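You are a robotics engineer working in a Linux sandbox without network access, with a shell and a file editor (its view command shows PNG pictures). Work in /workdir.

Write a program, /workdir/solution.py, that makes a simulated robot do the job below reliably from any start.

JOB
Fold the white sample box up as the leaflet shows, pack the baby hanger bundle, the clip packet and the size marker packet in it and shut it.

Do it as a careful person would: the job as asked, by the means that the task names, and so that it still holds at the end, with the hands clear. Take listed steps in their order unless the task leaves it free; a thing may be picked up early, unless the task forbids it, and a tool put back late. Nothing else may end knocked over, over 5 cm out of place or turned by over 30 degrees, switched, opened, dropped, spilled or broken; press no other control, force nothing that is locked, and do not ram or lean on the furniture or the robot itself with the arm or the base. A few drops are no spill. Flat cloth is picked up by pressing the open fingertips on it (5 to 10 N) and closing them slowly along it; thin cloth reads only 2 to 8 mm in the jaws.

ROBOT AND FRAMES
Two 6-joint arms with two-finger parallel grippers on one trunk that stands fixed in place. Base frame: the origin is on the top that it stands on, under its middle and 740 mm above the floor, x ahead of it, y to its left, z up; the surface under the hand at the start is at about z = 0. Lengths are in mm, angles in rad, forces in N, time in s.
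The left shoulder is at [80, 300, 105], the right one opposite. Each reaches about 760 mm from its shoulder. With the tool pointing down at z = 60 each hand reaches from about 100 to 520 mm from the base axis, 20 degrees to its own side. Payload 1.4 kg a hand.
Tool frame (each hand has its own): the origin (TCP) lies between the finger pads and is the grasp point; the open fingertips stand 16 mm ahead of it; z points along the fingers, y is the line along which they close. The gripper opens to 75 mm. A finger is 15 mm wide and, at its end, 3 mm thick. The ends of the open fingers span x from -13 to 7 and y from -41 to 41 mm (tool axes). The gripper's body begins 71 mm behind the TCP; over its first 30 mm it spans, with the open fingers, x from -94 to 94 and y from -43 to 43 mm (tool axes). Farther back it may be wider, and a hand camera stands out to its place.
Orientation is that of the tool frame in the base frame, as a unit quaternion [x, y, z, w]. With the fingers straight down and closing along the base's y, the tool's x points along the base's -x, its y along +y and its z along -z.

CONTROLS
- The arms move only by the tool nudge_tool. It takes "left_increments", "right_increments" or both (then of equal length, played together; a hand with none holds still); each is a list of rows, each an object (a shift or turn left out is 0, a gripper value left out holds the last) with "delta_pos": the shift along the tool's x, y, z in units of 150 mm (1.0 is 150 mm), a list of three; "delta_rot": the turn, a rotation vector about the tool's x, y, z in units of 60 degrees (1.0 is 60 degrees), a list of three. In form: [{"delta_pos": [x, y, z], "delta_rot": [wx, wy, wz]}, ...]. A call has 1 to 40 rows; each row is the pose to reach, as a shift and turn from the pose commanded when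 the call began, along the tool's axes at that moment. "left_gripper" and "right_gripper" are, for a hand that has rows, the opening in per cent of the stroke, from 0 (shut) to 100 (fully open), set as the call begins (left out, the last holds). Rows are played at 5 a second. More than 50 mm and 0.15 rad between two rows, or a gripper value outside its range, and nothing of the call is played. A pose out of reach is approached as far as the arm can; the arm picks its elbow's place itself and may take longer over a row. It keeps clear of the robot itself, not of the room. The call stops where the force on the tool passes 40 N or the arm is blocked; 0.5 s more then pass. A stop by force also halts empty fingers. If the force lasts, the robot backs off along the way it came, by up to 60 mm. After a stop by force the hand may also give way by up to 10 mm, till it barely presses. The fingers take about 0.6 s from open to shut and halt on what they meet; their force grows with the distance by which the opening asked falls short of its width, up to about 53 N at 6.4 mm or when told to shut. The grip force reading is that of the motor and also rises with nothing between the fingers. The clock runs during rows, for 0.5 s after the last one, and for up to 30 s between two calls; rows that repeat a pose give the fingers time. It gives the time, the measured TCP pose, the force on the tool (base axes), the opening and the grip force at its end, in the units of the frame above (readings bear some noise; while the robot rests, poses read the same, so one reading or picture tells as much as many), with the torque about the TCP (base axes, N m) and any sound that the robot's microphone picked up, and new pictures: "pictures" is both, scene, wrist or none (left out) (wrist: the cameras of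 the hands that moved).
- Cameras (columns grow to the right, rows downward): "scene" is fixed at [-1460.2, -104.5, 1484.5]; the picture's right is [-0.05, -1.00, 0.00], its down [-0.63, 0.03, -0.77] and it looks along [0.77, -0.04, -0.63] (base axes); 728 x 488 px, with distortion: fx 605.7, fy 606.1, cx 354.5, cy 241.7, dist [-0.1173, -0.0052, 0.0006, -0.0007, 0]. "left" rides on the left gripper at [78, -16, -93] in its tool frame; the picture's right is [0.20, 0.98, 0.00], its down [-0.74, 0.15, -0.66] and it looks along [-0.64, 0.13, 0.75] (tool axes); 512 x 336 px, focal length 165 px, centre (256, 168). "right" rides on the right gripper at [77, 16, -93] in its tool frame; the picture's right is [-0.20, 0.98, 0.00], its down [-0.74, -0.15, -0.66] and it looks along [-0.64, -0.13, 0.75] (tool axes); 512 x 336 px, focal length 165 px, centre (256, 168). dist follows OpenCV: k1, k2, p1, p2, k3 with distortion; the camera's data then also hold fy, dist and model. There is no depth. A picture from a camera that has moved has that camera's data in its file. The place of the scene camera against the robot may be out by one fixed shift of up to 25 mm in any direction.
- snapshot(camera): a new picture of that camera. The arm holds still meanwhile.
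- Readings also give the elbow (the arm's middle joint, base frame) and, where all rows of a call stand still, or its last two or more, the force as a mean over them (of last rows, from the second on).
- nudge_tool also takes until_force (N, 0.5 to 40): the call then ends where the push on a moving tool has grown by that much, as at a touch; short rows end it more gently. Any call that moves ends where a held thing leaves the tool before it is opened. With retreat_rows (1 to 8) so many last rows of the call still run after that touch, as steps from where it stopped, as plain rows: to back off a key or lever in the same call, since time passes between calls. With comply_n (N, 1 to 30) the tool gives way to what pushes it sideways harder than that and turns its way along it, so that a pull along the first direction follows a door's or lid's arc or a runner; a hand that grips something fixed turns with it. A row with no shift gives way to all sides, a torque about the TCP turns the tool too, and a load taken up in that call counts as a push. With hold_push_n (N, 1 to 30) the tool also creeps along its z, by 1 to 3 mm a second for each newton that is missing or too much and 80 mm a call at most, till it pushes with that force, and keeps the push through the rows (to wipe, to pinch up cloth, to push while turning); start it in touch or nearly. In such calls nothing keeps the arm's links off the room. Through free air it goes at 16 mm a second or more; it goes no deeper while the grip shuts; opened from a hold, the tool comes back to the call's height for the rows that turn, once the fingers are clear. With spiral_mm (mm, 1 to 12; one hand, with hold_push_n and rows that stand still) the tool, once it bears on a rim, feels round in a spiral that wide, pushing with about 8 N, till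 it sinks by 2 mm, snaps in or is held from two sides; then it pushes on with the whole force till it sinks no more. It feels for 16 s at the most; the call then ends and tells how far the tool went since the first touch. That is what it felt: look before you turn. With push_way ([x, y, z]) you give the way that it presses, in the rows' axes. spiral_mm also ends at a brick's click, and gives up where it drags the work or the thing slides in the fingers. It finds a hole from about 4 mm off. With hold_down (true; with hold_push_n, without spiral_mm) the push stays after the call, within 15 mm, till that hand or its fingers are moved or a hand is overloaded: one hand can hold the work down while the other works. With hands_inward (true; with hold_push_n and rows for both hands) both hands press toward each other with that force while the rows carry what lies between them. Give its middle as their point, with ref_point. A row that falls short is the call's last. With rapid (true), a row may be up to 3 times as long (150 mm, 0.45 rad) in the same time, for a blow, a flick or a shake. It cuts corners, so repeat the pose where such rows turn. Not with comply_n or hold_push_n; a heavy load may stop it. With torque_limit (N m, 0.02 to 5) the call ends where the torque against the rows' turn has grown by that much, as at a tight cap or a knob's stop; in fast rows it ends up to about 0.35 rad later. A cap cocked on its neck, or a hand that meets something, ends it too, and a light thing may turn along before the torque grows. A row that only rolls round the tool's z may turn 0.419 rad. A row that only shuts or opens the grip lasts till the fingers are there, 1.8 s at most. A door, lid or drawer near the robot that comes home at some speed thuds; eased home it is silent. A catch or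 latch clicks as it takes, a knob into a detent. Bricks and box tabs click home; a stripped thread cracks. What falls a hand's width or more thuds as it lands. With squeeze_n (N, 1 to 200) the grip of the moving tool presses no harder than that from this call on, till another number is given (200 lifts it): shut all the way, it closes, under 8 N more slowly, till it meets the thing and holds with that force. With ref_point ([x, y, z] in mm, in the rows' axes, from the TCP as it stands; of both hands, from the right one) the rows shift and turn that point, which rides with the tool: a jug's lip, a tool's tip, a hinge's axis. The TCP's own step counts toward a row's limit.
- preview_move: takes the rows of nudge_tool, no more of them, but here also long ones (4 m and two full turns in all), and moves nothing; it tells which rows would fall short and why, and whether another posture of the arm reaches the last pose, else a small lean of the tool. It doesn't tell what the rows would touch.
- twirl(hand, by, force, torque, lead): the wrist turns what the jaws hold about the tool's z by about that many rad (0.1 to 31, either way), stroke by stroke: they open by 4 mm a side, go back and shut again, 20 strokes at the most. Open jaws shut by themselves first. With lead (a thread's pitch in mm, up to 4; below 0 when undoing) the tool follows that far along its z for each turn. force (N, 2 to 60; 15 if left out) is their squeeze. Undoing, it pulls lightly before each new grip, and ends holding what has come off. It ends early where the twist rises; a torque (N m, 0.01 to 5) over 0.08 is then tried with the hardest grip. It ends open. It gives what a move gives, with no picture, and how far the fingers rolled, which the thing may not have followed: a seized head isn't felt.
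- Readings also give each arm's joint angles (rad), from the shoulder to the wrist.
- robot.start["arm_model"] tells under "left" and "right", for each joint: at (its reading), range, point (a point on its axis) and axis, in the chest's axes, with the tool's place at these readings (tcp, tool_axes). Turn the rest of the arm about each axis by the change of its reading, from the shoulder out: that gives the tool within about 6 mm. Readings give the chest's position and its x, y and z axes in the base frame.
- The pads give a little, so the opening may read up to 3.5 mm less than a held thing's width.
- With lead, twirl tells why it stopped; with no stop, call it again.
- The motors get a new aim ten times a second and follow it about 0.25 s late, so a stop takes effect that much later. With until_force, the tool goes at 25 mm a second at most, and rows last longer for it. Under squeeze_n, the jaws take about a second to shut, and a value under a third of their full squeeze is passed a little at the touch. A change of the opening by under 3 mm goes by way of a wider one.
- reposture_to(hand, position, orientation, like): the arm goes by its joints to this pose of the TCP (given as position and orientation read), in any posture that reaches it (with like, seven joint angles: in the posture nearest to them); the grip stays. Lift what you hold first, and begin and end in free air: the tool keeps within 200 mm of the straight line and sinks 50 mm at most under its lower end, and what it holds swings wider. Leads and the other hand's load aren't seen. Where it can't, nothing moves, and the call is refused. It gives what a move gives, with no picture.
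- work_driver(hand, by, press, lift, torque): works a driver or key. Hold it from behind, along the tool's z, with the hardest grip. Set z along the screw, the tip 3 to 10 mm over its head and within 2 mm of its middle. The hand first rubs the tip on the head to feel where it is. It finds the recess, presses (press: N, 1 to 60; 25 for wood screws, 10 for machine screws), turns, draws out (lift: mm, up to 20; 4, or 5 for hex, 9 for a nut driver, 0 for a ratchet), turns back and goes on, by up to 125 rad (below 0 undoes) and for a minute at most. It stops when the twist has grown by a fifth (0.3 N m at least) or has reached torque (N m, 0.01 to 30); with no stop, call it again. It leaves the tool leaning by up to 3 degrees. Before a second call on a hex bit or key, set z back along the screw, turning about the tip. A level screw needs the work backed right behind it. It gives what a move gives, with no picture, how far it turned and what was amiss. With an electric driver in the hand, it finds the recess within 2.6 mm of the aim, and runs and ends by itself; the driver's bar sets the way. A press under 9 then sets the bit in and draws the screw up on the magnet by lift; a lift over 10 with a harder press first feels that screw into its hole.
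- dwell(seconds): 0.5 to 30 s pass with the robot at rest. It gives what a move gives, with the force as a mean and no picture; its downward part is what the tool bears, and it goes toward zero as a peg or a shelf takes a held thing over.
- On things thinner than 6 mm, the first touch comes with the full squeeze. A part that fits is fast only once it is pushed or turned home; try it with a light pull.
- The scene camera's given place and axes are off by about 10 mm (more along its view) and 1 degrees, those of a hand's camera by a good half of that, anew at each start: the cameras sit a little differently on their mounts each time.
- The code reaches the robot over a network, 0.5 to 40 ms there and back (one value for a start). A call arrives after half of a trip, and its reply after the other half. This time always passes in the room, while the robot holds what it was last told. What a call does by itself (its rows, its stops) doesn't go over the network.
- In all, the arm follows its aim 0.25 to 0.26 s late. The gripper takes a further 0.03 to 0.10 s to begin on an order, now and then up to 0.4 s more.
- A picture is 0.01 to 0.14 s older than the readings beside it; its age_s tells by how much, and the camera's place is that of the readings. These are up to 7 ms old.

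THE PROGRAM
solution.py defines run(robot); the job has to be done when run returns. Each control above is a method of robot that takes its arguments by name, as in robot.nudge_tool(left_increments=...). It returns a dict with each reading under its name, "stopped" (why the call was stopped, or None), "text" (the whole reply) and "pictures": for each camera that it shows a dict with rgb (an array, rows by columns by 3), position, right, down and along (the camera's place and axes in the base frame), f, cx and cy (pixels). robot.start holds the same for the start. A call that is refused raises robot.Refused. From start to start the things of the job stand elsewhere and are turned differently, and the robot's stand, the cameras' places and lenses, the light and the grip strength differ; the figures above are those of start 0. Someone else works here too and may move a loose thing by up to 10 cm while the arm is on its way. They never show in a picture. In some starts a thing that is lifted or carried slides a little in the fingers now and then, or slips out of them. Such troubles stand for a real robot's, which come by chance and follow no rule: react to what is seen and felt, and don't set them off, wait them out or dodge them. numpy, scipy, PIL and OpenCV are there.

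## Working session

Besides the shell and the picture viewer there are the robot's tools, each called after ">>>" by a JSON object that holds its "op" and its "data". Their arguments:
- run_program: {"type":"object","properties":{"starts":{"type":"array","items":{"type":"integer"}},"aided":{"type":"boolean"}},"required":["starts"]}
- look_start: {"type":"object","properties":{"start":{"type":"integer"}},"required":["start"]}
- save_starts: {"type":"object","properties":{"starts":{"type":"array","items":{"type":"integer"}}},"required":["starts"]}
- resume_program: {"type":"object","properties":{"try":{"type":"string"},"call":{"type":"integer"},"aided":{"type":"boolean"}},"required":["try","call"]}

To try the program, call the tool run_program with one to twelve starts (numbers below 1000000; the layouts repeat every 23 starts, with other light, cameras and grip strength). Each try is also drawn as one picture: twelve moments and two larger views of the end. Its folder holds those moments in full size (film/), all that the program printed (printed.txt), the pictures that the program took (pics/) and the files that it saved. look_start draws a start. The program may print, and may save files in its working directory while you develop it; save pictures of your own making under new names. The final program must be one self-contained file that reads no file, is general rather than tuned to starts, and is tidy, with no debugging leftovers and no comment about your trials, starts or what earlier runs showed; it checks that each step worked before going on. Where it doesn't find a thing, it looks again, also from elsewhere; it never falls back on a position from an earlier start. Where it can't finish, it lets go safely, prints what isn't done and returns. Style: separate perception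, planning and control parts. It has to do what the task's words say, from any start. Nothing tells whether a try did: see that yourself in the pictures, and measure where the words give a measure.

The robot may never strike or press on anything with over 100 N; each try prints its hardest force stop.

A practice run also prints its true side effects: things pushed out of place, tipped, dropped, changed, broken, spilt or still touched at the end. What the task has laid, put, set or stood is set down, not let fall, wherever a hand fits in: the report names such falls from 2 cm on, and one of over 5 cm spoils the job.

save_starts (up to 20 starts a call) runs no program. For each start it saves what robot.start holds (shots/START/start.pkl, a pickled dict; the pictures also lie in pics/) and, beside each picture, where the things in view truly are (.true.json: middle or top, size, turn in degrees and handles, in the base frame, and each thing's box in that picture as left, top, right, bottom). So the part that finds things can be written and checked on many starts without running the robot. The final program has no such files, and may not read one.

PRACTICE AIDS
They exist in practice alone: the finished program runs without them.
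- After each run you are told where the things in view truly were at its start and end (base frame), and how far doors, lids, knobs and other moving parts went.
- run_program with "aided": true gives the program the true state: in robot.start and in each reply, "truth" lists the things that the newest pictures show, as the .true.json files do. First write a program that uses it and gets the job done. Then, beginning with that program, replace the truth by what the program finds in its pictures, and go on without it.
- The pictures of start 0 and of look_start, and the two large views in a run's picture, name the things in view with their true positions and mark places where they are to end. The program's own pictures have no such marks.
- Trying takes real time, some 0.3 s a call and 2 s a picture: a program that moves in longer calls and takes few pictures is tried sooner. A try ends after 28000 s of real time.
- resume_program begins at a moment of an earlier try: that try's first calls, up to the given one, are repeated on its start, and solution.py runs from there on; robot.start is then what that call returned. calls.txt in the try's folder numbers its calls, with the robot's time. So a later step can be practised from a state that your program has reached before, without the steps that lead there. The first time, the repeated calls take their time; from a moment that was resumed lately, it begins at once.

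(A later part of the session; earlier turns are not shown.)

```bash
cd /workdir && cat src/a_geometry.py
```

```text
"""Fold the white sample box, pack three things in it and shut it.

Parts: geometry (poses, arm and box models), perception, planning, control and the job.
Lengths are in mm. Angles are in degrees, except for joint angles, which are in radians.
"""
import contextlib
import copy
import itertools
import re
from typing import NamedTuple

import cv2
import numpy as np
from scipy.linalg import block_diag
from scipy.sparse import csr_matrix
from scipy.sparse.csgraph import dijkstra
from scipy.spatial import KDTree
from scipy.spatial.distance import cdist
from scipy.spatial.transform import Rotation

# ======================================================================================
# Geometry: poses
# ======================================================================================

X, Y, Z = np.eye(3)


class Failure(Exception):
    """A step could not be done."""


def sind(angle):
    return np.sin(np.radians(angle))


def cosd(angle):
    return np.cos(np.radians(angle))


def wrap(angle):
    return (angle + 180.0) % 360.0 - 180.0


def unit(v):
    return np.asarray(v, float) / np.linalg.norm(v, axis=-1, keepdims=True)


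def pose(rotation=np.eye(3), position=(0, 0, 0)):
    T = np.eye(4)
    T[:3, :3], T[:3, 3] = rotation, position
    return T


def shift(x=0.0, y=0.0, z=0.0):
    return pose(position=(x, y, z))


def turn(axis, angle, at=(0, 0, 0)):
    """The turn by an angle about an axis through a point."""
    R = cv2.Rodrigues(unit(axis) * np.radians(angle))[0]
    return pose(R, np.asarray(at, float) - R @ at)


def flat_pose(x, y, yaw):
    return shift(x, y) @ turn(Z, yaw)


def yaw_of(T):
    return np.degrees(np.arctan2(T[1, 0], T[0, 0]))


def inverse(T):
    return pose(T[:3, :3].T, -T[:3, :3].T @ T[:3, 3])


def apply(T, points):
    return np.asarray(points, float) @ T[:3, :3].T + T[:3, 3]


def rotation_vector(R):
    return Rotation.from_matrix(R).as_rotvec()


def between(A, B, share):
    step = cv2.Rodrigues(rotation_vector(A[:3, :3].T @ B[:3, :3]) * share)[0]
    return pose(A[:3, :3] @ step, A[:3, 3] * (1 - share) + B[:3, 3] * share)


def small_motion(values):
    return pose(cv2.Rodrigues(np.radians(values[:3]))[0], values[3:6])


def screws(axes, points):
    """Turns by one degree about axes through points, as rows: the turn and the motion of the origin."""
    return np.radians(np.concatenate([axes, np.cross(points, axes)], -1))


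def frame_screws(T):
    """The six parts of a small motion of a frame, as such rows."""
    return np.vstack([screws(T[:3, :3].T, T[:3, 3]), np.c_[np.zeros((3, 3)), T[:3, :3].T]])


def gap(A, B):
    """Distance and angle between two poses."""
    cosine = (np.trace(A[:3, :3].T @ B[:3, :3]) - 1) / 2
    return np.linalg.norm(A[:3, 3] - B[:3, 3]), np.degrees(np.arccos(np.clip(cosine, -1, 1)))


# ======================================================================================
# Geometry: the arms
# ======================================================================================

HANDS = ('left', 'right')
ARM_BASE = {'left': np.array([60.0, 300.0, 105.0]), 'right': np.array([60.0, -300.0, 105.0])}
LINKS = np.array([[0, 0, 0], [20, 0, 0], [0, 0, 264], [-60, 0, 245], [0, 0, 74.3], [0, 0, 0]])
JOINT_AXES = np.array([Z, Y, Y, Y, -X, Z])
JOINT_CROSS = np.cross(np.eye(3), JOINT_AXES[:, None])
WRIST_TO_TCP = np.array([45.0, 0.0, 165.6])
JOINT_LOW = np.array([-2.58, -1.535, 0.45, -1.535, -1.535, -2.059])
JOINT_HIGH = np.array([2.58, 2.059, 3.054, 1.535, 1.535, 2.059])
JOINT_STIFFNESS = np.array([80.0, 80.0, 80.0, 10.0, 10.0, 10.0])
MAX_GIVE = 90.0
STROKE = 75.0
FINGERTIP = np.array([-6.0, 0.0, 16.0])
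DOWN = pose(np.diag([-1.0, 1.0, -1.0]))


def chain(hand, q):
    """The points and axes of the joints and the pose of the tool, for one or many postures."""
    angles = np.asarray(q)[..., None, None]
    steps = np.zeros(angles.shape[:-2] + (4, 4))
    steps[..., :3, :3] = np.eye(3) + np.sin(angles) * JOINT_CROSS + (1 - np.cos(angles)) * (JOINT_CROSS @ JOINT_CROSS)
    steps[..., :3, 3], steps[..., 3, 3] = LINKS, 1.0
    steps[..., 0, :3, 3] = ARM_BASE[hand]
    for k in range(1, 6):
        steps[..., k, :, :] = steps[..., k - 1, :, :] @ steps[..., k, :, :]
    axes = (steps[..., :3, :3] @ JOINT_AXES[..., None])[..., 0]
    return steps[..., :3, 3], axes, steps[..., 5, :, :] @ shift(*WRIST_TO_TCP)


def tool_pose(hand, q):
    return chain(hand, q)[2]


def joints_for(hand, poses):
    """Joint angles for a tool pose or an array of them; NaN where it is out of reach."""
    poses = np.asarray(poses)
    x_axis, z_axis = poses[..., :3, 0], poses[..., :3, 2]
    wrist = poses[..., :3, 3] - poses[..., :3, :3] @ WRIST_TO_TCP - ARM_BASE[hand]
    swing = np.arctan2(wrist[..., 1], wrist[..., 0])
    c, s = np.cos(swing), np.sin(swing)
    sideways = np.arcsin(np.clip(c * z_axis[..., 1] - s * z_axis[..., 0], -1, 1))
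    pitch = np.arctan2(c * z_axis[..., 0] + s * z_axis[..., 1], z_axis[..., 2])
    pitch = (pitch + np.pi / 4) % (2 * np.pi) - np.pi / 4
    unrolled = np.stack([c * np.cos(pitch), s * np.cos(pitch), -np.sin(pitch)], -1)
    roll = np.arctan2((x_axis * np.cross(z_axis, unrolled)).sum(-1), (x_axis * unrolled).sum(-1))
    upper, fore, last = LINKS[2, 2], np.linalg.norm(LINKS[3]), LINKS[4, 2]
    out = np.hypot(wrist[..., 0], wrist[..., 1]) - LINKS[1, 0] - last * np.sin(pitch)
    up = wrist[..., 2] - last * np.cos(pitch)
    cosine = (out ** 2 + up ** 2 - upper ** 2 - fore ** 2) / (2 * upper * fore)
    bend = np.where(np.abs(cosine) <= 1, np.arccos(np.clip(cosine, -1, 1)), np.nan)
    shoulder = np.arctan2(out, up) - np.arctan2(fore * np.sin(bend), upper + fore * np.cos(bend))
    elbow = bend + np.arctan2(-LINKS[3, 0], LINKS[3, 2])
    return np.stack([swing, shoulder, elbow, pitch - shoulder - elbow, sideways, roll], -1)


def joint_margin(q):
    """Degrees left to the nearest joint limit."""
    return np.nan_to_num(np.degrees(np.minimum(q - JOINT_LOW, JOINT_HIGH - q).min(-1)), nan=-90.0)


def compliance(hand, q, point):
    """How far a point of the tool gives way to a force, in mm a newton."""
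    points, axes, tool = chain(hand, q)
    levers = np.cross(axes, apply(tool, point) - points)
    return levers.T @ (levers / JOINT_STIFFNESS[:, None]) / 1000.0


def joint_give(hand, q, force, point):
    """How far the soft joints must be overdriven for a force at a point of the tool; for one or many postures."""
    points, axes, tool = chain(hand, q)
    where = (tool[..., :3, :3] @ np.asarray(point)[..., None])[..., 0] + tool[..., :3, 3]
    moments = np.cross((where[..., None, :] - points) / 1000.0, np.asarray(force)[..., None, :])
    give = (moments * axes).sum(-1) / JOINT_STIFFNESS
    lead = np.linalg.norm(tool_pose(hand, q + give)[..., :3, 3] - tool[..., :3, 3], axis=-1, keepdims=True)
    return give * np.minimum(1.0, MAX_GIVE / np.maximum(lead, 1.0))


# A hand's errors are 18 numbers: the offsets of its joints (degrees), then a small motion of its camera on the mount
# and one of the arm's base.
USUAL_ERRORS = np.r_[np.zeros(12), 0.0, -0.65, 0.0, np.zeros(3)]
ERROR_SPREAD = np.array([0.8, 0.4, 0.4, 2.2, 2.2, 2.2, 0.5, 0.5, 0.5, 4, 4, 7, 0.25, 0.25, 0.01, 7, 7, 2])
WRIST_SAG = 0.011 * np.array([0, 0, 0, 1, 1, 0])


def joint_errors(hand, q, errors):
    """How far the joints stand beyond their readings: by their offsets, and as the wrist sags under the hand."""
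    points, axes, _ = chain(hand, q)
    levers = (np.cross(Z, points[..., 5:, :] + 43 * axes[..., 5:, :] - points) * axes).sum(-1)
    return np.radians(errors[:6] + WRIST_SAG * levers)


def base_error(hand, errors):
    return shift(*ARM_BASE[hand]) @ small_motion(errors[12:]) @ shift(*-ARM_BASE[hand])


def other_hand(hand):
    return HANDS[hand == 'left']


# ======================================================================================
# Geometry: the box
# ======================================================================================
# Box frame: origin under the middle of the floor, x to its right, y toward the lid.
# Crease frame of a panel: x along its crease, y into the panel, z out of its inner face.

CARD = 3.0


class Slab:
    """A convex plate: an outline in the x-y plane and a thickness about that plane."""

    def __init__(self, outline, thickness):
        self.outline = np.c_[np.array(outline, float)[:, :2], np.zeros(len(outline))]
        self.sides = np.roll(self.outline, -1, 0) - self.outline
        outward = unit(np.cross(self.sides, Z))
        self.outward = outward * np.sign(((self.outline - self.outline.mean(0)) * outward).sum(1))[:, None]
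        self.normals = np.vstack([self.outward, Z, -Z])
        self.limits = np.r_[(self.outline * self.outward).sum(1), thickness / 2, thickness / 2]
        self.low, self.high = self.outline.min(0) - Z * thickness / 2, self.outline.max(0) + Z * thickness / 2

    def holds(self, frame, points):
        return (apply(inverse(frame), points) @ self.normals.T <= self.limits).all(-1)

    def distance(self, frame, points):
        """The distance of points from the slab's bounding block."""
        local = (points - frame[:3, 3]) @ frame[:3, :3]
        return beyond(np.maximum(self.low - local, local - self.high))

    def depth(self, frame, eye, rays):
        """How far each ray goes till it meets the slab."""
        normals = self.normals @ frame[:3, :3].T
        slopes = rays @ normals.T
        reach = (self.limits - normals @ (eye - frame[:3, 3])) / np.where(slopes == 0, 1e-9, slopes)
        enter = np.where(slopes < 0, reach, 0).max(1)
        return np.where(enter < np.where(slopes >= 0, reach, np.inf).min(1), enter, np.inf)


def beyond(outside):
    """Signed distance from a block, given how far outside a point is along each of its axes."""
    return np.linalg.norm(np.maximum(outside, 0), axis=-1) + np.minimum(outside.max(-1), 0)


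class Panel(Slab):
    """A panel of the blank, given by its crease and its outline as the blank lies flat."""

    def __init__(self, parent, crease, outward, outline):
        outward = np.array([*outward, 0.0])
        self.parent = parent
        self.flat = pose(np.stack([np.cross(outward, Z), outward, Z], 1), (*crease, CARD / 2))
        super().__init__(apply(inverse(self.flat), np.c_[outline, np.zeros(len(outline))]), CARD)
        self.length = self.high[1]


def symmetric(right_half):
    return right_half + [(-x, y) for x, y in reversed(right_half)]


def make_panels():
    panels = {
        'floor': Panel(None, (0, 0), (0, 1), symmetric([(111.5, -91.5), (111.5, 91.5)])),
        'front wall': Panel('floor', (0, -91.5), (0, -1), symmetric([(111.8, -91.5), (111.8, -149.7)])),
        'wall top': Panel('front wall', (0, -149.7), (0, -1), symmetric([(109.2, -149.7), (109.2, -156.5)])),
        'inner wall': Panel('wall top', (0, -156.5), (0, -1), symmetric([(109.2, -156.5), (106.3, -212.8)])),
        'back wall': Panel('floor', (0, 91.5), (0, 1), symmetric([(111.5, 91.5), (111.5, 149.6)])),
        'lid': Panel('back wall', (0, 149.6), (0, 1), symmetric([(107.3, 149.6), (107.3, 323.0)])),
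        'tuck': Panel('lid', (0, 323.0), (0, 1), symmetric([(102.5, 323.0), (90.8, 373.1)])),
    }
    side = [(111.5, -88.2), (169.9, -88.2), (169.9, 88.2), (111.5, 88.2)]
    ear = [(114.3, 88.2), (168.0, 88.2), (168.0, 128.3), (158.0, 148.4), (114.3, 148.4)]
    wing = [(107.1, 155.9), (121.2, 159.5), (135.8, 173.5), (157.4, 211.2), (157.4, 297.1), (107.1, 317.0)]
    for name, s in (('left', -1), ('right', 1)):
        panels[f'{name} side'] = Panel('floor', (s * 111.5, 0), (s, 0), [(s * x, y) for x, y in side])
        panels[f'{name} lid wing'] = Panel('lid', (s * 107.1, 254.0), (s, 0), [(s * x, y) for x, y in wing])
        for end, e in (('front', -1), ('back', 1)):
            panels[f'{name} {end} ear'] = Panel(f'{name} side', (s * 141.0, e * 88.2), (0, e),
                                                [(s * x, e * y) for x, y in ear])
    return panels


PANELS = make_panels()
CREASES = [name for name in PANELS if name != 'floor']
STEPS = {name: inverse(PANELS[p.parent].flat) @ p.flat for name, p in PANELS.items() if p.parent}
SIDES = ('left side', 'right side')
FRONT_EARS = ('left front ear', 'right front ear')
BACK_EARS = ('left back ear', 'right back ear')
WINGS = ('left lid wing', 'right lid wing')
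FRONT = ('front wall', 'wall top', 'inner wall')


def hangs_on(name, crease):
    return name is not None and (name == crease or hangs_on(PANELS[name].parent, crease))


# For each crease, which panels turn with it.
TURNS_WITH = {crease: np.array([hangs_on(name, crease) for name in PANELS]) for crease in PANELS}


class Box:
    """Where the box lies and how far each crease is folded."""

    def __init__(self, place, angles=None):
        self.place = place
        self.angles = {name: 0.0 for name in CREASES} | dict(angles or {})

    def folded(self, angles):
        return Box(self.place, self.angles | angles)

    def moved(self, place):
        return Box(place, self.angles)

    def tipped(self, angle):
        """The box tipped up about the back wall, which stays flat on the table."""
        return Box(self.place @ turn(X, -angle, PANELS['back wall'].flat[:3, 3]), self.angles | {'back wall': angle})

    @property
    def swing(self):
        """How far the lid has turned in all, from lying flat behind the box (0) to shut (180)."""
        return self.angles['back wall'] + self.angles['lid']

    def swung(self, swing):
        """The box with its lid swung further over; the back wall goes first, till it stands upright."""
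        wall = min(90.0, swing - self.angles['lid'])
        return self.folded({'back wall': wall, 'lid': swing - wall})

    def crease(self, name):
        """The crease frame that a panel would have if it were not folded."""
        return self.panel(PANELS[name].parent) @ STEPS[name]

    def panel(self, name):
        if name == 'floor':
            return self.place @ PANELS[name].flat
        return self.crease(name) @ turn(X, self.angles[name])

    def frames(self):
        """The frames of all panels, in the order of PANELS."""
        frames = {'floor': self.panel('floor')}
        for name in CREASES:
            frames[name] = frames[PANELS[name].parent] @ STEPS[name] @ turn(X, self.angles[name])
        return np.array([frames[name] for name in PANELS])

    def shape(self):
        return list(zip(self.moved(np.eye(4)).frames(), PANELS.values()))


# ======================================================================================
# Geometry: the leaflet and the things to pack
# ======================================================================================
# A shape is a list of slabs, each with its frame.

LEAFLET_WIDTH, LEAFLET_DEPTH, LEAFLET_HEIGHT, LEAFLET_LEAN = 420.0, 193.0, 265.0, 21.0
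ITEM_HEIGHT = 17.0


def block(length, width, height, frame=np.eye(4)):
    return frame @ shift(z=height / 2), Slab(symmetric([(length / 2, -width / 2), (length / 2, width / 2)]), height)


def wire(points, width):
    """The shape of a bent wire that lies on the table."""
    points = np.array(points, float)
    return [block(np.linalg.norm(b - a) + width / 2, width, ITEM_HEIGHT,
                  flat_pose(*(a + b) / 2, np.degrees(np.arctan2(*(b - a)[::-1]))))
            for a, b in zip(points, points[1:])]


def placed_shape(place, shape):
    return [(place @ frame, slab) for frame, slab in shape]


def outline_points(shape, spacing=12.0):
    """Points all along the edges of a shape."""
    return np.vstack([apply(frame, np.linspace(start, start + side, int(np.linalg.norm(side) / spacing) + 2))
                      for frame, slab in shape for start, side in zip(slab.outline, slab.sides)])


def make_leaflet():
    slope = LEAFLET_HEIGHT / cosd(LEAFLET_LEAN)
    face = shift(y=-LEAFLET_DEPTH / 2) @ turn(X, 90 - LEAFLET_LEAN) @ shift(y=slope / 2)
    return [block(LEAFLET_WIDTH, slope, 1.0, face), block(LEAFLET_WIDTH, LEAFLET_DEPTH, 1.0)]


class Item(NamedTuple):
    """A thing to pack. The jaws close along its y, on a part of the given width whose middle is at grip_y."""
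    shape: list
    width: float
    grip_y: float
    solid: bool


LEAFLET = make_leaflet()
HANGER_FRAME = [(0, -5), (80, 23), (87, 32), (82, 41.5), (-82, 41.5), (-87, 32), (-80, 23), (0, -5)]
HANGER_HOOK = [(0, -5), (2, -16), (12, -23), (12, -35), (2, -42), (-9, -38), (-13, -29)]
ITEMS = {
    'baby hanger bundle': Item(wire(HANGER_FRAME, 6.0) + wire(HANGER_HOOK, 6.0), 6.0, 41.5, False),
    'clip packet': Item([block(85.0, 45.0, ITEM_HEIGHT)], 45.0, 0.0, True),
    'size marker packet': Item([block(70.0, 40.0, ITEM_HEIGHT)], 40.0, 0.0, True),
}
```

```bash
cd /workdir && cat src/b_perception.py
```

```text
# ======================================================================================
# Perception: pictures
# ======================================================================================

FINGER_CORNERS = np.array([(x, y, z) for x, z, thick in ((-7, 16, 3), (7, 8, 3), (7, -55, 24), (-90, -67, 24))
                           for y in (0, thick)], float)
# Colours as (log of red over blue, log of green over both), reckoned from that of the table.
COLOURS = {'card': (0.49, 0.0), 'baby hanger bundle': (0.74, -0.34), 'clip packet': (0.23, 0.47),
           'size marker packet': (1.58, 0.03)}
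USUAL_TABLE = np.array([-0.36, 0.04, 4.47])


def sample(image, pixels):
    flat = pixels.reshape(len(pixels), -1, 2).astype(np.float32)
    return cv2.remap(image, flat, None, cv2.INTER_LINEAR).reshape(pixels.shape[:-1])


class View:
    """A picture with its camera; for a hand's camera also the joint angles that were read."""

    def __init__(self, picture, screens, hand=None, joints=None, opening=0.0):
        self.rgb, self.screens, self.hand, self.joints = picture['rgb'], screens, hand, joints
        self.size = np.array(self.rgb.shape[1::-1])
        self.focal = np.array([picture['f'], picture.get('fy', picture['f'])])
        self.centre = np.array([picture['cx'], picture['cy']]) - 0.5
        self.radial = np.array(picture.get('dist', np.zeros(2)))[:2]
        axes = np.stack([picture['right'], picture['down'], picture['along']], 1)
        self.given = pose(Rotation.from_matrix(axes).as_matrix(), picture['position'])
        self.free = np.ones(self.rgb.shape[:2], np.uint8)
        if hand:
            self.mount = inverse(tool_pose(hand, joints)) @ self.given
            self.hide_gripper(opening)
        self.blue = self.rgb[..., 2].astype(np.float32)
        self.off_table = self.rgb[..., 0] - 0.45 * self.blue

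    def hide_gripper(self, opening):
        self.free = np.ones_like(self.free)
        for side in (1, -1):
            pixels = self.project(self.mount, (FINGER_CORNERS + (0, opening / 2, 0)) * (1, side, 1))[0]
            cv2.fillConvexPoly(self.free, cv2.convexHull(pixels.astype(np.int32)), 0)
        cv2.rectangle(self.free, (110, 262), (402, 336), 0, -1)
        self.free = cv2.erode(self.free, cv2.getStructuringElement(cv2.MORPH_ELLIPSE, (27, 27)))

    def imagined(self, joints, screens):
        """The same camera at another posture."""
        other = copy.copy(self)
        other.joints, other.screens = joints, screens
        return other

    def camera(self, errors):
        """The true pose of the camera, given each hand's errors."""
        if not self.hand:
            return self.given
        error = errors[self.hand]
        tool = tool_pose(self.hand, self.joints + joint_errors(self.hand, self.joints, error))
        return base_error(self.hand, error) @ tool @ self.mount @ small_motion(error[6:12])

    def error_screws(self, camera):
        """How the camera moves with each of its hand's errors."""
        points, axes, _ = chain(self.hand, self.joints)
        return np.vstack([screws(axes, points), frame_screws(camera), frame_screws(shift(*ARM_BASE[self.hand]))])

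    def slopes(self, camera, points, normals):
        """How far points move in the picture along given directions there, as factors of a screw's six numbers."""
        local = (points - camera[:3, 3]) @ camera[:3, :3]
        across = normals * self.focal / local[:, 2:]
        gradient = np.c_[across, -(across * local[:, :2]).sum(1) / local[:, 2]] @ camera[:3, :3].T
        return np.c_[np.cross(points, gradient), gradient]

    def project(self, camera, points):
        local = (points - camera[:3, 3]) @ camera[:3, :3]
        flat = local[..., :2] / np.maximum(local[..., 2:], 1.0)
        if self.radial.any():
            squared = np.minimum((flat ** 2).sum(-1, keepdims=True), 1.0)
            flat = flat * (1 + self.radial[0] * squared + self.radial[1] * squared ** 2)
        return flat * self.focal + self.centre, local[..., 2]

    def rays(self, camera, pixels):
        flat = seen = (np.asarray(pixels, float) - self.centre) / self.focal
        for _ in range(5 if self.radial.any() else 0):
            squared = (flat ** 2).sum(-1, keepdims=True)
            flat = seen / (1 + self.radial[0] * squared + self.radial[1] * squared ** 2)
        return unit(np.concatenate([flat, np.ones_like(flat[..., :1])], -1)) @ camera[:3, :3].T

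    def usable(self, pixels, depth, border=6):
        inside = (depth > 15) & (pixels > border).all(-1) & (pixels < self.size - 1 - border).all(-1)
        index = np.where(inside[..., None], pixels, 0).astype(int)
        return inside & (self.free[index[..., 1], index[..., 0]] > 0)

    def screened(self, camera, rays):
        """Which rays meet a part of the robot."""
        offsets = self.screens[:, :3] - camera[:3, 3]
        along = rays @ offsets.T
        return ((along > 0) & ((offsets ** 2).sum(1) - along ** 2 < self.screens[:, 3] ** 2)).any(-1)

    def open_mask(self, camera, hidden_by=(), step=4):
        """The pixels that neither the robot nor the given slabs (with their frames) cover."""
        grid = np.stack(np.meshgrid(*[np.arange(step / 2, size, step) for size in self.size]), -1)
        rays = self.rays(camera, grid.reshape(-1, 2))
        covered = self.screened(camera, rays)
        for frame, slab in hidden_by:
            covered |= np.isfinite(slab.depth(frame, camera[:3, 3], rays))
        mask = (~covered).reshape(grid.shape[:2]).astype(np.uint8)
        return cv2.resize(mask, tuple(self.size), interpolation=cv2.INTER_NEAREST) * self.free

    def tints(self):
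        """Colour and brightness of each pixel, reckoned from those of the table."""
        logs = np.log(cv2.GaussianBlur(self.rgb.astype(np.float32), (0, 0), 0.6) + 3)
        red, green, blue = np.moveaxis(logs, -1, 0)
        tints = np.stack([red - blue, green - (red + blue) / 2, logs.mean(-1)], -1)
        plain = tints[::4, ::4][(np.abs(tints[::4, ::4, 1]) < 0.2) & (tints[::4, ::4, 2] > 3.5)]
        bluest = np.percentile(plain[:, 0], 3) if len(plain) else 0.0
        table = np.median(plain[plain[:, 0] < bluest + 0.22], 0) if bluest < -0.12 else USUAL_TABLE
        return tints - table.astype(np.float32)


def card_evidence(view):
    """For each pixel: 1 where it looks like card, -1 where like the table, 0 where like neither."""
    tints = view.tints()
    share = tints[..., 0] / COLOURS['card'][0]
    plausible = np.clip(2 - np.abs(tints[..., 1]) / 0.1, 0, 1) * np.clip((1.5 - share) / 0.2, 0, 1)
    evidence = np.clip(2.6 * (share - 0.5), -1, 1) * plausible
    return np.where(evidence > 0, evidence * np.clip(tints[..., 2] / 0.4, 0, 1), evidence)


def item_mask(view, name):
    """The pixels that have a thing's colour; for a packet also what is printed on it."""
    tints, colour = view.tints(), np.array(COLOURS[name], np.float32)
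    distance = np.linalg.norm((tints[..., :2] - colour) * (0.5, 1), axis=-1)
    others = np.min([np.linalg.norm((tints[..., :2] - other) * (0.5, 1), axis=-1)
                     for other in ((0, 0), COLOURS['card'], (0.85, 0.05))], 0)
    mask = ((distance < others) & (distance < 0.3) & (tints[..., 2] > -1.7)).astype(np.uint8)
    if ITEMS[name].solid:
        joined = cv2.morphologyEx(mask, cv2.MORPH_CLOSE, np.ones((5, 5), np.uint8))
        for contour in cv2.findContours(joined, cv2.RETR_EXTERNAL, cv2.CHAIN_APPROX_SIMPLE)[0]:
            cv2.fillConvexPoly(mask, cv2.convexHull(contour), 1)
    return mask


# ======================================================================================
# Perception: where a shape lies
# ======================================================================================

class Sight(NamedTuple):
    """A view, its camera's pose, and for each pixel the evidence for or against a thing."""
    view: View
    camera: np.ndarray
    evidence: np.ndarray

    def at(self, points):
        pixels, depth = self.view.project(self.camera.astype(np.float32), points.astype(np.float32))
        return sample(self.evidence, np.clip(pixels, -9, 9999)) * (depth > 15)


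def card_sight(view, errors, hidden_by=()):
    camera = view.camera(errors)
    return Sight(view, camera, (card_evidence(view) * view.open_mask(camera, hidden_by)).astype(np.float32))


def item_sight(view, errors, name, hidden_by=()):
    camera = view.camera(errors)
    mask = item_mask(view, name)
    evidence = (2.0 * mask - 1) * np.maximum(view.open_mask(camera, hidden_by), mask * view.free)
    return Sight(view, camera, evidence.astype(np.float32))


def rim_points(shape, margin, count):
    """Random points near the edges of a shape's slabs."""
    random = np.random.default_rng(0)
    lengths = [np.linalg.norm(slab.sides, axis=1) for _, slab in shape]
    total, points = sum(each.sum() for each in lengths), []
    for (frame, slab), each in zip(shape, lengths):
        side = random.choice(len(each), int(count * each.sum() / total) + 1, p=each / each.sum())
        along, out, up = random.uniform((0, -margin, slab.low[2]), (1, margin, slab.high[2]), (len(side), 3)).T
        points.append(apply(frame, slab.outline[side] + along[:, None] * slab.sides[side]
                            + out[:, None] * slab.outward[side] + up[:, None] * Z))
    points = np.vstack(points)
    return points[points[:, 2] > -1]


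def silhouette_weights(shape, points, eye):
    """Positive for the points that the shape covers as seen from an eye, negative for the others."""
    rays = unit(points - eye)
    covered = np.any([np.isfinite(slab.depth(frame, eye, rays)) for frame, slab in shape], 0)
    return np.where(covered, 0.5 / max(covered.sum(), 1), -0.5 / max((~covered).sum(), 1))


def search_place(sights, shape, guess, reach, yaw_reach, step, finest, count=260):
    """The place near a guess where a shape fits the evidence best, and how well (1 for each perfect view)."""
    radius = np.linalg.norm(outline_points(shape)[:, :2], axis=1).max()
    centre, middle_yaw = guess[:3, 3], yaw_of(guess)
    while True:
        points, yaw_step = rim_points(shape, max(2.5 * step, 5.0), count), np.degrees(1.3 * step / radius)
        offsets = step * np.arange(-np.ceil(reach / step), np.ceil(reach / step) + 1)
        grid = centre + np.array([(x, y, 0) for x in offsets for y in offsets if np.hypot(x, y) <= reach + step])
        best = (-np.inf,)
        for yaw in middle_yaw + np.linspace(-yaw_reach, yaw_reach, 2 * int(np.ceil(yaw_reach / yaw_step)) + 1):
            place = flat_pose(*centre[:2], yaw)
            spread = (grid - centre)[:, None] + apply(place, points)
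            scores = sum(sight.at(spread) @ silhouette_weights(shape, points, apply(inverse(place), sight.camera[:3, 3]))
                         for sight in sights)
            best = max(best, (scores.max(), yaw, *grid[scores.argmax()]))
        score, middle_yaw, centre = best[0], best[1], np.array(best[2:])
        if step <= finest:
            return flat_pose(*centre[:2], middle_yaw), score
        reach, yaw_reach, step, count = 1.6 * step, 1.6 * yaw_step, max(step / 2.5, finest), max(count, 700)


def item_spots(sight, name):
    """Where a view shows patches of a thing's colour and about its size: (pixel count, place) of each."""
    mask = cv2.morphologyEx((sight.evidence > 0).astype(np.uint8), cv2.MORPH_CLOSE, np.ones((3, 3), np.uint8))
    count, labels = cv2.connectedComponents(mask)
    size = np.ptp(outline_points(ITEMS[name].shape)[:, 0])
    table = np.abs(sight.view.tints()[..., :2]).max(-1) < 0.2
    eye, spots = sight.camera[:3, 3], []
    for label in np.flatnonzero(np.bincount(labels.ravel(), minlength=count)[1:] >= 12) + 1:
        patch = (labels == label).astype(np.uint8)
        rays = sight.view.rays(sight.camera, np.argwhere(patch)[:, ::-1])
        if rays[:, 2].max() > -0.12:
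            continue
        points = eye + rays * ((ITEM_HEIGHT / 2 - eye[2]) / rays[:, 2:])
        middle, extent = cv2.minAreaRect(points[:, :2].astype(np.float32))[:2]
        ring = cv2.dilate(patch, np.ones((11, 11), np.uint8)) > cv2.dilate(patch, np.ones((3, 3), np.uint8))
        near = min(np.linalg.norm(ARM_BASE[hand][:2] - middle) for hand in HANDS) < 850
        if near and 0.35 * size < max(extent) < 1.5 * size + 45 and table[ring].mean() > 0.25:
            spots.append((len(points), flat_pose(*middle, 0.0)))
    return spots


def find_item(sight, name, guess, reach):
    """The place of a thing in one view, or None."""
    place, score = search_place([sight], ITEMS[name].shape, guess, reach, 90 if ITEMS[name].solid else 180,
                                7.0, 1.0, count=160)
    return place if score > 0.4 else None


def table_share(sights, points):
    """For rows of points: the share of each row that some view shows as bare table."""
    return (np.min([sight.at(points) for sight in sights], 0) < -0.5).mean(-1)


# ======================================================================================
# Perception: the edges of the box
# ======================================================================================

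def make_edge_marks(spacing=5.0):
    """Points along the panels' edges: panel, point, outward normal, and whether the card is cut there."""
    marks, flat = [], Box(np.eye(4)).shape()
    for index, (name, panel) in enumerate(PANELS.items()):
        for start, side, normal in zip(panel.outline, panel.sides, panel.outward):
            count = int(np.linalg.norm(side) / spacing)
            points = start + np.arange(1, count)[:, None] / max(count, 1) * side
            creased = np.any([slab.holds(frame, apply(flat[index][0], points + 0.6 * normal)) for frame, slab in flat], 0)
            tabs = (name == 'inner wall') & (np.abs(np.abs(points[:, 0]) - 62.5) < 22) & (normal[1] > 0.9)
            marks += [(index, *point, *normal, not crease) for point, crease in zip(points[~tabs], creased[~tabs])]
    marks = np.array(marks)
    return marks[:, 0].astype(int), marks[:, 1:4], marks[:, 4:7], marks[:, 7] > 0


MARK_PANEL, MARK_POINT, MARK_NORMAL, MARK_CUT = make_edge_marks()
PANEL_PLANES = np.array([np.resize(np.c_[panel.normals, panel.limits], (8, 4)) for panel in PANELS.values()])
# A camera's pose is known no better than this, in degrees and mm, however well its hand's errors are.
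POSE_SPREAD = np.array([0.12] * 3 + [0.7] * 3)
EDGE_WEIGHT = 1.0


def panel_depths(frames, eye, rays):
    """How far each ray goes till it meets each panel."""
    normals = PANEL_PLANES[..., :3] @ np.swapaxes(frames[:, :3, :3], 1, 2)
    gaps = (PANEL_PLANES[..., 3] - (normals * (eye - frames[:, None, :3, 3])).sum(-1)).astype(np.float32)
    slopes = normals.astype(np.float32) @ rays.T.astype(np.float32) + 1e-12
    reach = gaps[..., None] / slopes
    enter = np.where(slopes < 0, reach, 0).max(1)
    return np.where(enter < np.where(slopes < 0, np.inf, reach).min(1), enter, np.inf).T


class Edges:
    """The edges of the box that a view should show: outlines against the table, and dark cut rims on card."""

    def __init__(self, view, camera, frames, leaflet, crease='floor'):
        marks = np.flatnonzero(TURNS_WITH[crease][MARK_PANEL])
        middles = np.einsum('nij,nj->ni', frames[MARK_PANEL[marks], :3, :3], MARK_POINT[marks]) + frames[MARK_PANEL[marks], :3, 3]
        pixels, depth = view.project(camera, middles)
        usable = view.usable(pixels, depth)
        marks, middles, pixels = marks[usable], middles[usable], pixels[usable]
        panel, axes, eye = MARK_PANEL[marks], frames[MARK_PANEL[marks], :3, :3], camera[:3, 3]
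        outward, face = np.einsum('nij,nj->ni', axes, MARK_NORMAL[marks]), axes[:, :, 2]
        tangent = view.project(camera, middles + np.cross(outward, face))[0] - pixels
        normal = unit(tangent[:, ::-1] * (1, -1) + 1e-9)

        def across(step):
            return ((view.project(camera, middles + step)[0] - pixels) * normal).sum(1)

        normal *= np.where(across(outward) < 0, -1, 1)[:, None]
        half = across(face * CARD / 2)
        rim = np.abs(half)[:, None]
        rays = view.rays(camera, pixels)
        distance = np.linalg.norm(middles - eye, axis=1)
        front = panel_depths(frames, eye, rays)
        front[np.arange(len(marks)), panel] = np.inf
        behind = panel_depths(frames, eye, view.rays(camera, pixels + (rim + 3) * normal)).min(1)
        clear = (front.min(1) > distance - 4) & ~view.screened(camera, rays)
        outline = np.isinf(behind) & (across(20 * outward) + 2 * rim[:, 0] > 3)
        if leaflet is not None:
            outline &= np.all([np.isinf(slab.depth(leaflet @ frame, eye, rays)) for frame, slab in LEAFLET], 0)
        cut = (np.isfinite(behind) & (behind > distance + 4) & MARK_CUT[marks] & (rim[:, 0] > 0.5)
               & ((outward * rays).sum(1) < -0.3))
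        keep = clear & (outline | cut)
        self.view, self.panel, self.outline = view, panel[keep], outline[keep]
        self.pixels = (pixels + (rim * normal) * outline[:, None])[keep]
        self.normals, self.rim = normal[keep], rim[keep]
        self.slopes = view.slopes(camera, middles[keep], self.normals)
        # Points that crowd together in the picture tell no more than one.
        self.weights = np.minimum(np.linalg.norm(tangent, axis=1) * 2, 1)[keep] * np.where(self.outline, 1.0, 0.6)

    def profiles(self, reach):
        """Steps across each edge, how much the picture looks like the edge there, and where it is sharpest."""
        steps = np.arange(-reach, reach + 0.01, 0.25 if reach < 5 else 0.5)

        def along(image, offset):
            return sample(image, self.pixels[:, None] + (steps + offset)[..., None] * self.normals[:, None])

        card, blue = self.view.off_table, self.view.blue
        inner, outer = along(card, -1.5), along(card, 1.5)
        contrast = (inner - outer) / (np.abs(inner) + np.abs(outer) + 14)
        slope = along(card, -0.75) - along(card, 0.75)
        dark = along(blue, -self.rim / 2) + along(blue, self.rim / 2)
        flank = 2 * np.minimum(along(blue, -self.rim - 2), along(blue, self.rim + 2))
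        ridge = 2.5 * (flank - dark) / (flank + 20)
        outline = self.outline[:, None]
        return steps, np.where(outline, contrast, ridge), np.where(outline, slope, ridge)

    def match(self, reach):
        """Find each edge within a reach (pixels) of where it should be."""
        self.likeness, self.misses = np.zeros((2, len(self.panel)))
        if len(self.panel):
            steps, likeness, sharpness = self.profiles(reach + 1)
            best = (likeness * (1 - 0.3 * (steps / (reach + 1)) ** 2)).argmax(1)
            weights = np.where(np.abs(steps - steps[best][:, None]) <= 1.5, np.maximum(sharpness, 0), 0)
            weights = np.maximum(weights - 0.6 * weights.max(1, keepdims=True), 0) + 1e-9
            self.misses, self.likeness = weights @ steps / weights.sum(1), likeness.max(1)
        self.found = (self.likeness > 0.27) & (np.abs(self.misses) < reach + 0.5)
        return self


FINGER_ENDS = np.array([(4.75, 39.3, 15.4), (4.75, -39.3, 15.4)])


def hand_prior(views):
    """What is known of a hand's errors from where its open fingers end in its pictures: values and information."""
    view, errors, information = views[0], USUAL_ERRORS.copy(), np.diag(ERROR_SPREAD ** -2.0)
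    brightest = np.max([each.rgb.mean(-1, dtype=np.float32) for each in views], 0)
    steps, ends, pixels = np.arange(-26, 26, 0.25), [], []
    for end, guess in zip(FINGER_ENDS, view.project(view.mount, FINGER_ENDS)[0]):
        grid = guess + np.stack(np.meshgrid(steps, steps), -1)
        patch = sample(brightest, grid)
        finger, ground = np.percentile(patch, (2, 60))
        dark = patch < (finger + ground) / 2
        if ground > 2 * finger:
            labels = cv2.connectedComponents(dark.astype(np.uint8))[1]
            points = grid[labels == np.bincount(labels[dark]).argmax()]
            top = points[points[:, 1] < points[:, 1].min() + 3]
            if np.ptp(top[:, 0]) < 9:
                ends, pixels = ends + [end, end], pixels + list(top.mean(0))
    for _ in range(3 if ends else 0):
        camera, axes = view.mount @ small_motion(errors[6:12]), np.tile(np.eye(2), (len(ends) // 2, 1))
        slopes = np.pad(-view.slopes(camera, np.array(ends), axes) @ frame_screws(camera).T, ((0, 0), (6, 6)))
        misses = pixels - (view.project(camera, np.array(ends))[0] * axes).sum(1)
        information = np.diag(ERROR_SPREAD ** -2.0) + 4 * slopes.T @ slopes
        errors += np.linalg.solve(information, 4 * slopes.T @ misses - (errors - USUAL_ERRORS) / ERROR_SPREAD ** 2)
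    return errors, information


class Unknowns:
    """What a fit may change: the box's place, some creases and, given some views of a hand, that hand's errors."""

    def __init__(self, box, errors, creases=(), place_spread=30.0, hand_views=()):
        self.box, self.errors, self.creases = box, errors, list(creases)
        self.names = ['x', 'y', 'yaw'] + self.creases
        self.start = self.centre = np.r_[np.zeros(3), [box.angles[name] for name in creases]]
        spreads = [CREASE_SPREAD.get(name, 12.0) for name in creases]
        self.prior = np.diag(np.r_[place_spread * np.array([1, 1, 0.35]), spreads] ** -2.0)
        self.hand = hand_views[0].hand if hand_views else None
        if self.hand:
            values, information = hand_prior(hand_views)
            self.start, self.centre = np.r_[self.start, errors[self.hand]], np.r_[self.centre, values]
            self.prior = block_diag(self.prior, information)

    def state(self, x):
        first = len(self.names)
        return (Box(self.box.place @ flat_pose(*x[:3]), self.box.angles | dict(zip(self.creases, x[3:first]))),
                self.errors | ({self.hand: x[first:]} if self.hand else {}))

    def linearise(self, x, views, leaflet, nudges):
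        """For each view: its edges, and how they move across the picture with the unknowns and with the camera."""
        box, errors = self.state(x)
        frames = box.frames()
        hinges = frames[[list(PANELS).index(name) for name in self.creases]]
        motions = np.vstack([frame_screws(box.place)[[3, 4, 2]], screws(hinges[:, :3, 0], hinges[:, :3, 3])])
        moving = np.array([TURNS_WITH[name] for name in ['floor'] * 3 + self.creases]).T
        for view, nudge in zip(views, nudges):
            camera = view.camera(errors) @ small_motion(nudge)
            edges = Edges(view, camera, frames, leaflet)
            slopes = edges.slopes @ motions.T * moving[edges.panel]
            if self.hand:
                slopes = np.c_[slopes, -edges.slopes @ view.error_screws(camera).T]
            yield edges, slopes, -edges.slopes @ frame_screws(camera).T

    def gain(self, view, leaflet):
        """The information about the unknowns that a view should give."""
        edges, slopes, own = next(self.linearise(self.start, [view], leaflet, np.zeros((1, 6))))
        weights = EDGE_WEIGHT * edges.weights[:, None]
        shared = own.T @ (slopes * weights)
        return slopes.T @ (slopes * weights) - shared.T @ np.linalg.solve(
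            own.T @ (own * weights) + np.diag(POSE_SPREAD ** -2.0), shared)


CREASE_SPREAD = {'wall top': 2.0, 'lid': 2.0}


class Fit:
    """The unknowns fitted to the edges in some views, with the doubt in each and how well the pictures agree."""

    def __init__(self, unknowns, views, leaflet, reaches):
        size = len(unknowns.start)
        x, centre = (np.pad(each, (0, 6 * len(views))) for each in (unknowns.start, unknowns.centre))
        prior = block_diag(unknowns.prior, np.diag(np.tile(POSE_SPREAD, len(views)) ** -2.0))
        for reach in reaches:
            seen, slopes, own = zip(*unknowns.linearise(x[:size], views, leaflet, x[size:].reshape(-1, 6)))
            misses = np.concatenate([edges.match(reach).misses for edges in seen])
            counted = np.concatenate([edges.found * edges.weights for edges in seen])
            slopes, step = np.c_[np.vstack(slopes), block_diag(*own)], np.zeros(len(x))
            for width in np.geomspace(reach / 1.5, max(reach / 5, 0.6), 6):
                weights = EDGE_WEIGHT * counted / (1 + ((slopes @ step - misses) / width) ** 2) ** 2 / max(1.0, width)
                information = slopes.T @ (slopes * weights[:, None]) + prior
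                step = np.linalg.solve(information, slopes.T @ (misses * weights) - prior @ (x - centre))
            x = x + step
        covariance = np.linalg.inv(information)[:size, :size]
        self.creases, (self.box, self.errors) = unknowns.creases, unknowns.state(x[:size])
        self.information, self.doubt = np.linalg.inv(covariance), dict(zip(unknowns.names, np.sqrt(np.diag(covariance))))
        self.panel = np.concatenate([edges.panel for edges in seen])
        self.weights = np.concatenate([edges.weights for edges in seen])
        self.agrees = (counted > 0) & (np.abs(slopes @ step - misses) < 1.4)

    def agreement(self, crease='floor'):
        """The share of the expected edge points, of all panels that turn with a crease, that the pictures show."""
        weights = self.weights * TURNS_WITH[crease][self.panel]
        return weights @ self.agrees / (weights.sum() + 3)


def scan_crease(views, errors, box, leaflet, name, span):
    """The angle, within a span of the expected one, at which a crease fits the pictures best."""
    changes = np.arange(-span, span + 0.1, 4.0)
    changes = changes[np.abs(box.angles[name] + changes - 45) < 75]
    cameras, scores = [view.camera(errors) for view in views], []
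    for change in changes:
        frames = box.folded({name: box.angles[name] + change}).frames()
        seen = [Edges(view, camera, frames, leaflet, name).match(2.5) for view, camera in zip(views, cameras)]
        scores.append(sum(edges.weights @ (edges.found * (1 - (edges.misses / 5) ** 2) - 0.3) for edges in seen))
    return box.angles[name] + changes[np.argmax(scores - 1.5 * (changes / span) ** 2)]


def read_box(views, errors, box, leaflet, spans, place_spread=30.0):
    """Fit the box's place and its folded creases; spans tells for some creases how far off they may be."""
    rough = Fit(Unknowns(box, errors, spans, place_spread), views, leaflet, (14, 8, 4)).box
    for name in CREASES:
        if name in spans:
            rough = rough.folded({name: box.angles[name]})
            rough = rough.folded({name: scan_crease(views, errors, rough, leaflet, name, spans[name])})
    creases = [name for name in CREASES if name in spans or abs(box.angles[name]) > 3
               or (name in FRONT_EARS + BACK_EARS and box.angles[PANELS[name].parent] > 45)]
    return Fit(Unknowns(rough, errors, creases, place_spread), views, leaflet, (5, 3, 2))


def find_blank(views, errors, guess):
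    """Search widely for the flat box, in all turns, and fit it with the errors of the hand that saw it."""
    sights, shape, fits = [card_sight(view, errors) for view in views], Box(np.eye(4)).shape(), []
    found = [search_place(sights, shape, guess @ turn(Z, yaw), 280, 12, 30, 12) for yaw in range(0, 360, 30)]
    for place, _ in sorted(found, key=lambda each: -each[1])[:6]:
        fits += [Fit(Unknowns(Box(place @ shift(y=along)), errors, hand_views=views), views, None, (20, 14, 9, 5))
                 for along in (-60, 0, 60)]
        best = max(fits, key=Fit.agreement)
        if best.agreement() > 0.8:
            break
    return Fit(Unknowns(best.box, best.errors, hand_views=views), views, None, (12, 8, 5, 3))


def find_leaflet(views, errors, box, guess, reach):
    """The leaflet's outline changes with the place it is seen from, so a wide search is made in parts."""
    sights = [card_sight(view, errors, placed_shape(box.place, box.shape())) for view in views if view.hand]
    parts = [guess @ shift(x=along) for along in np.arange(-reach, reach + 1, 70)]
    return max((search_place(sights, LEAFLET, part, 60, 20, 16, 3) for part in parts), key=lambda found: found[1])[0]
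```

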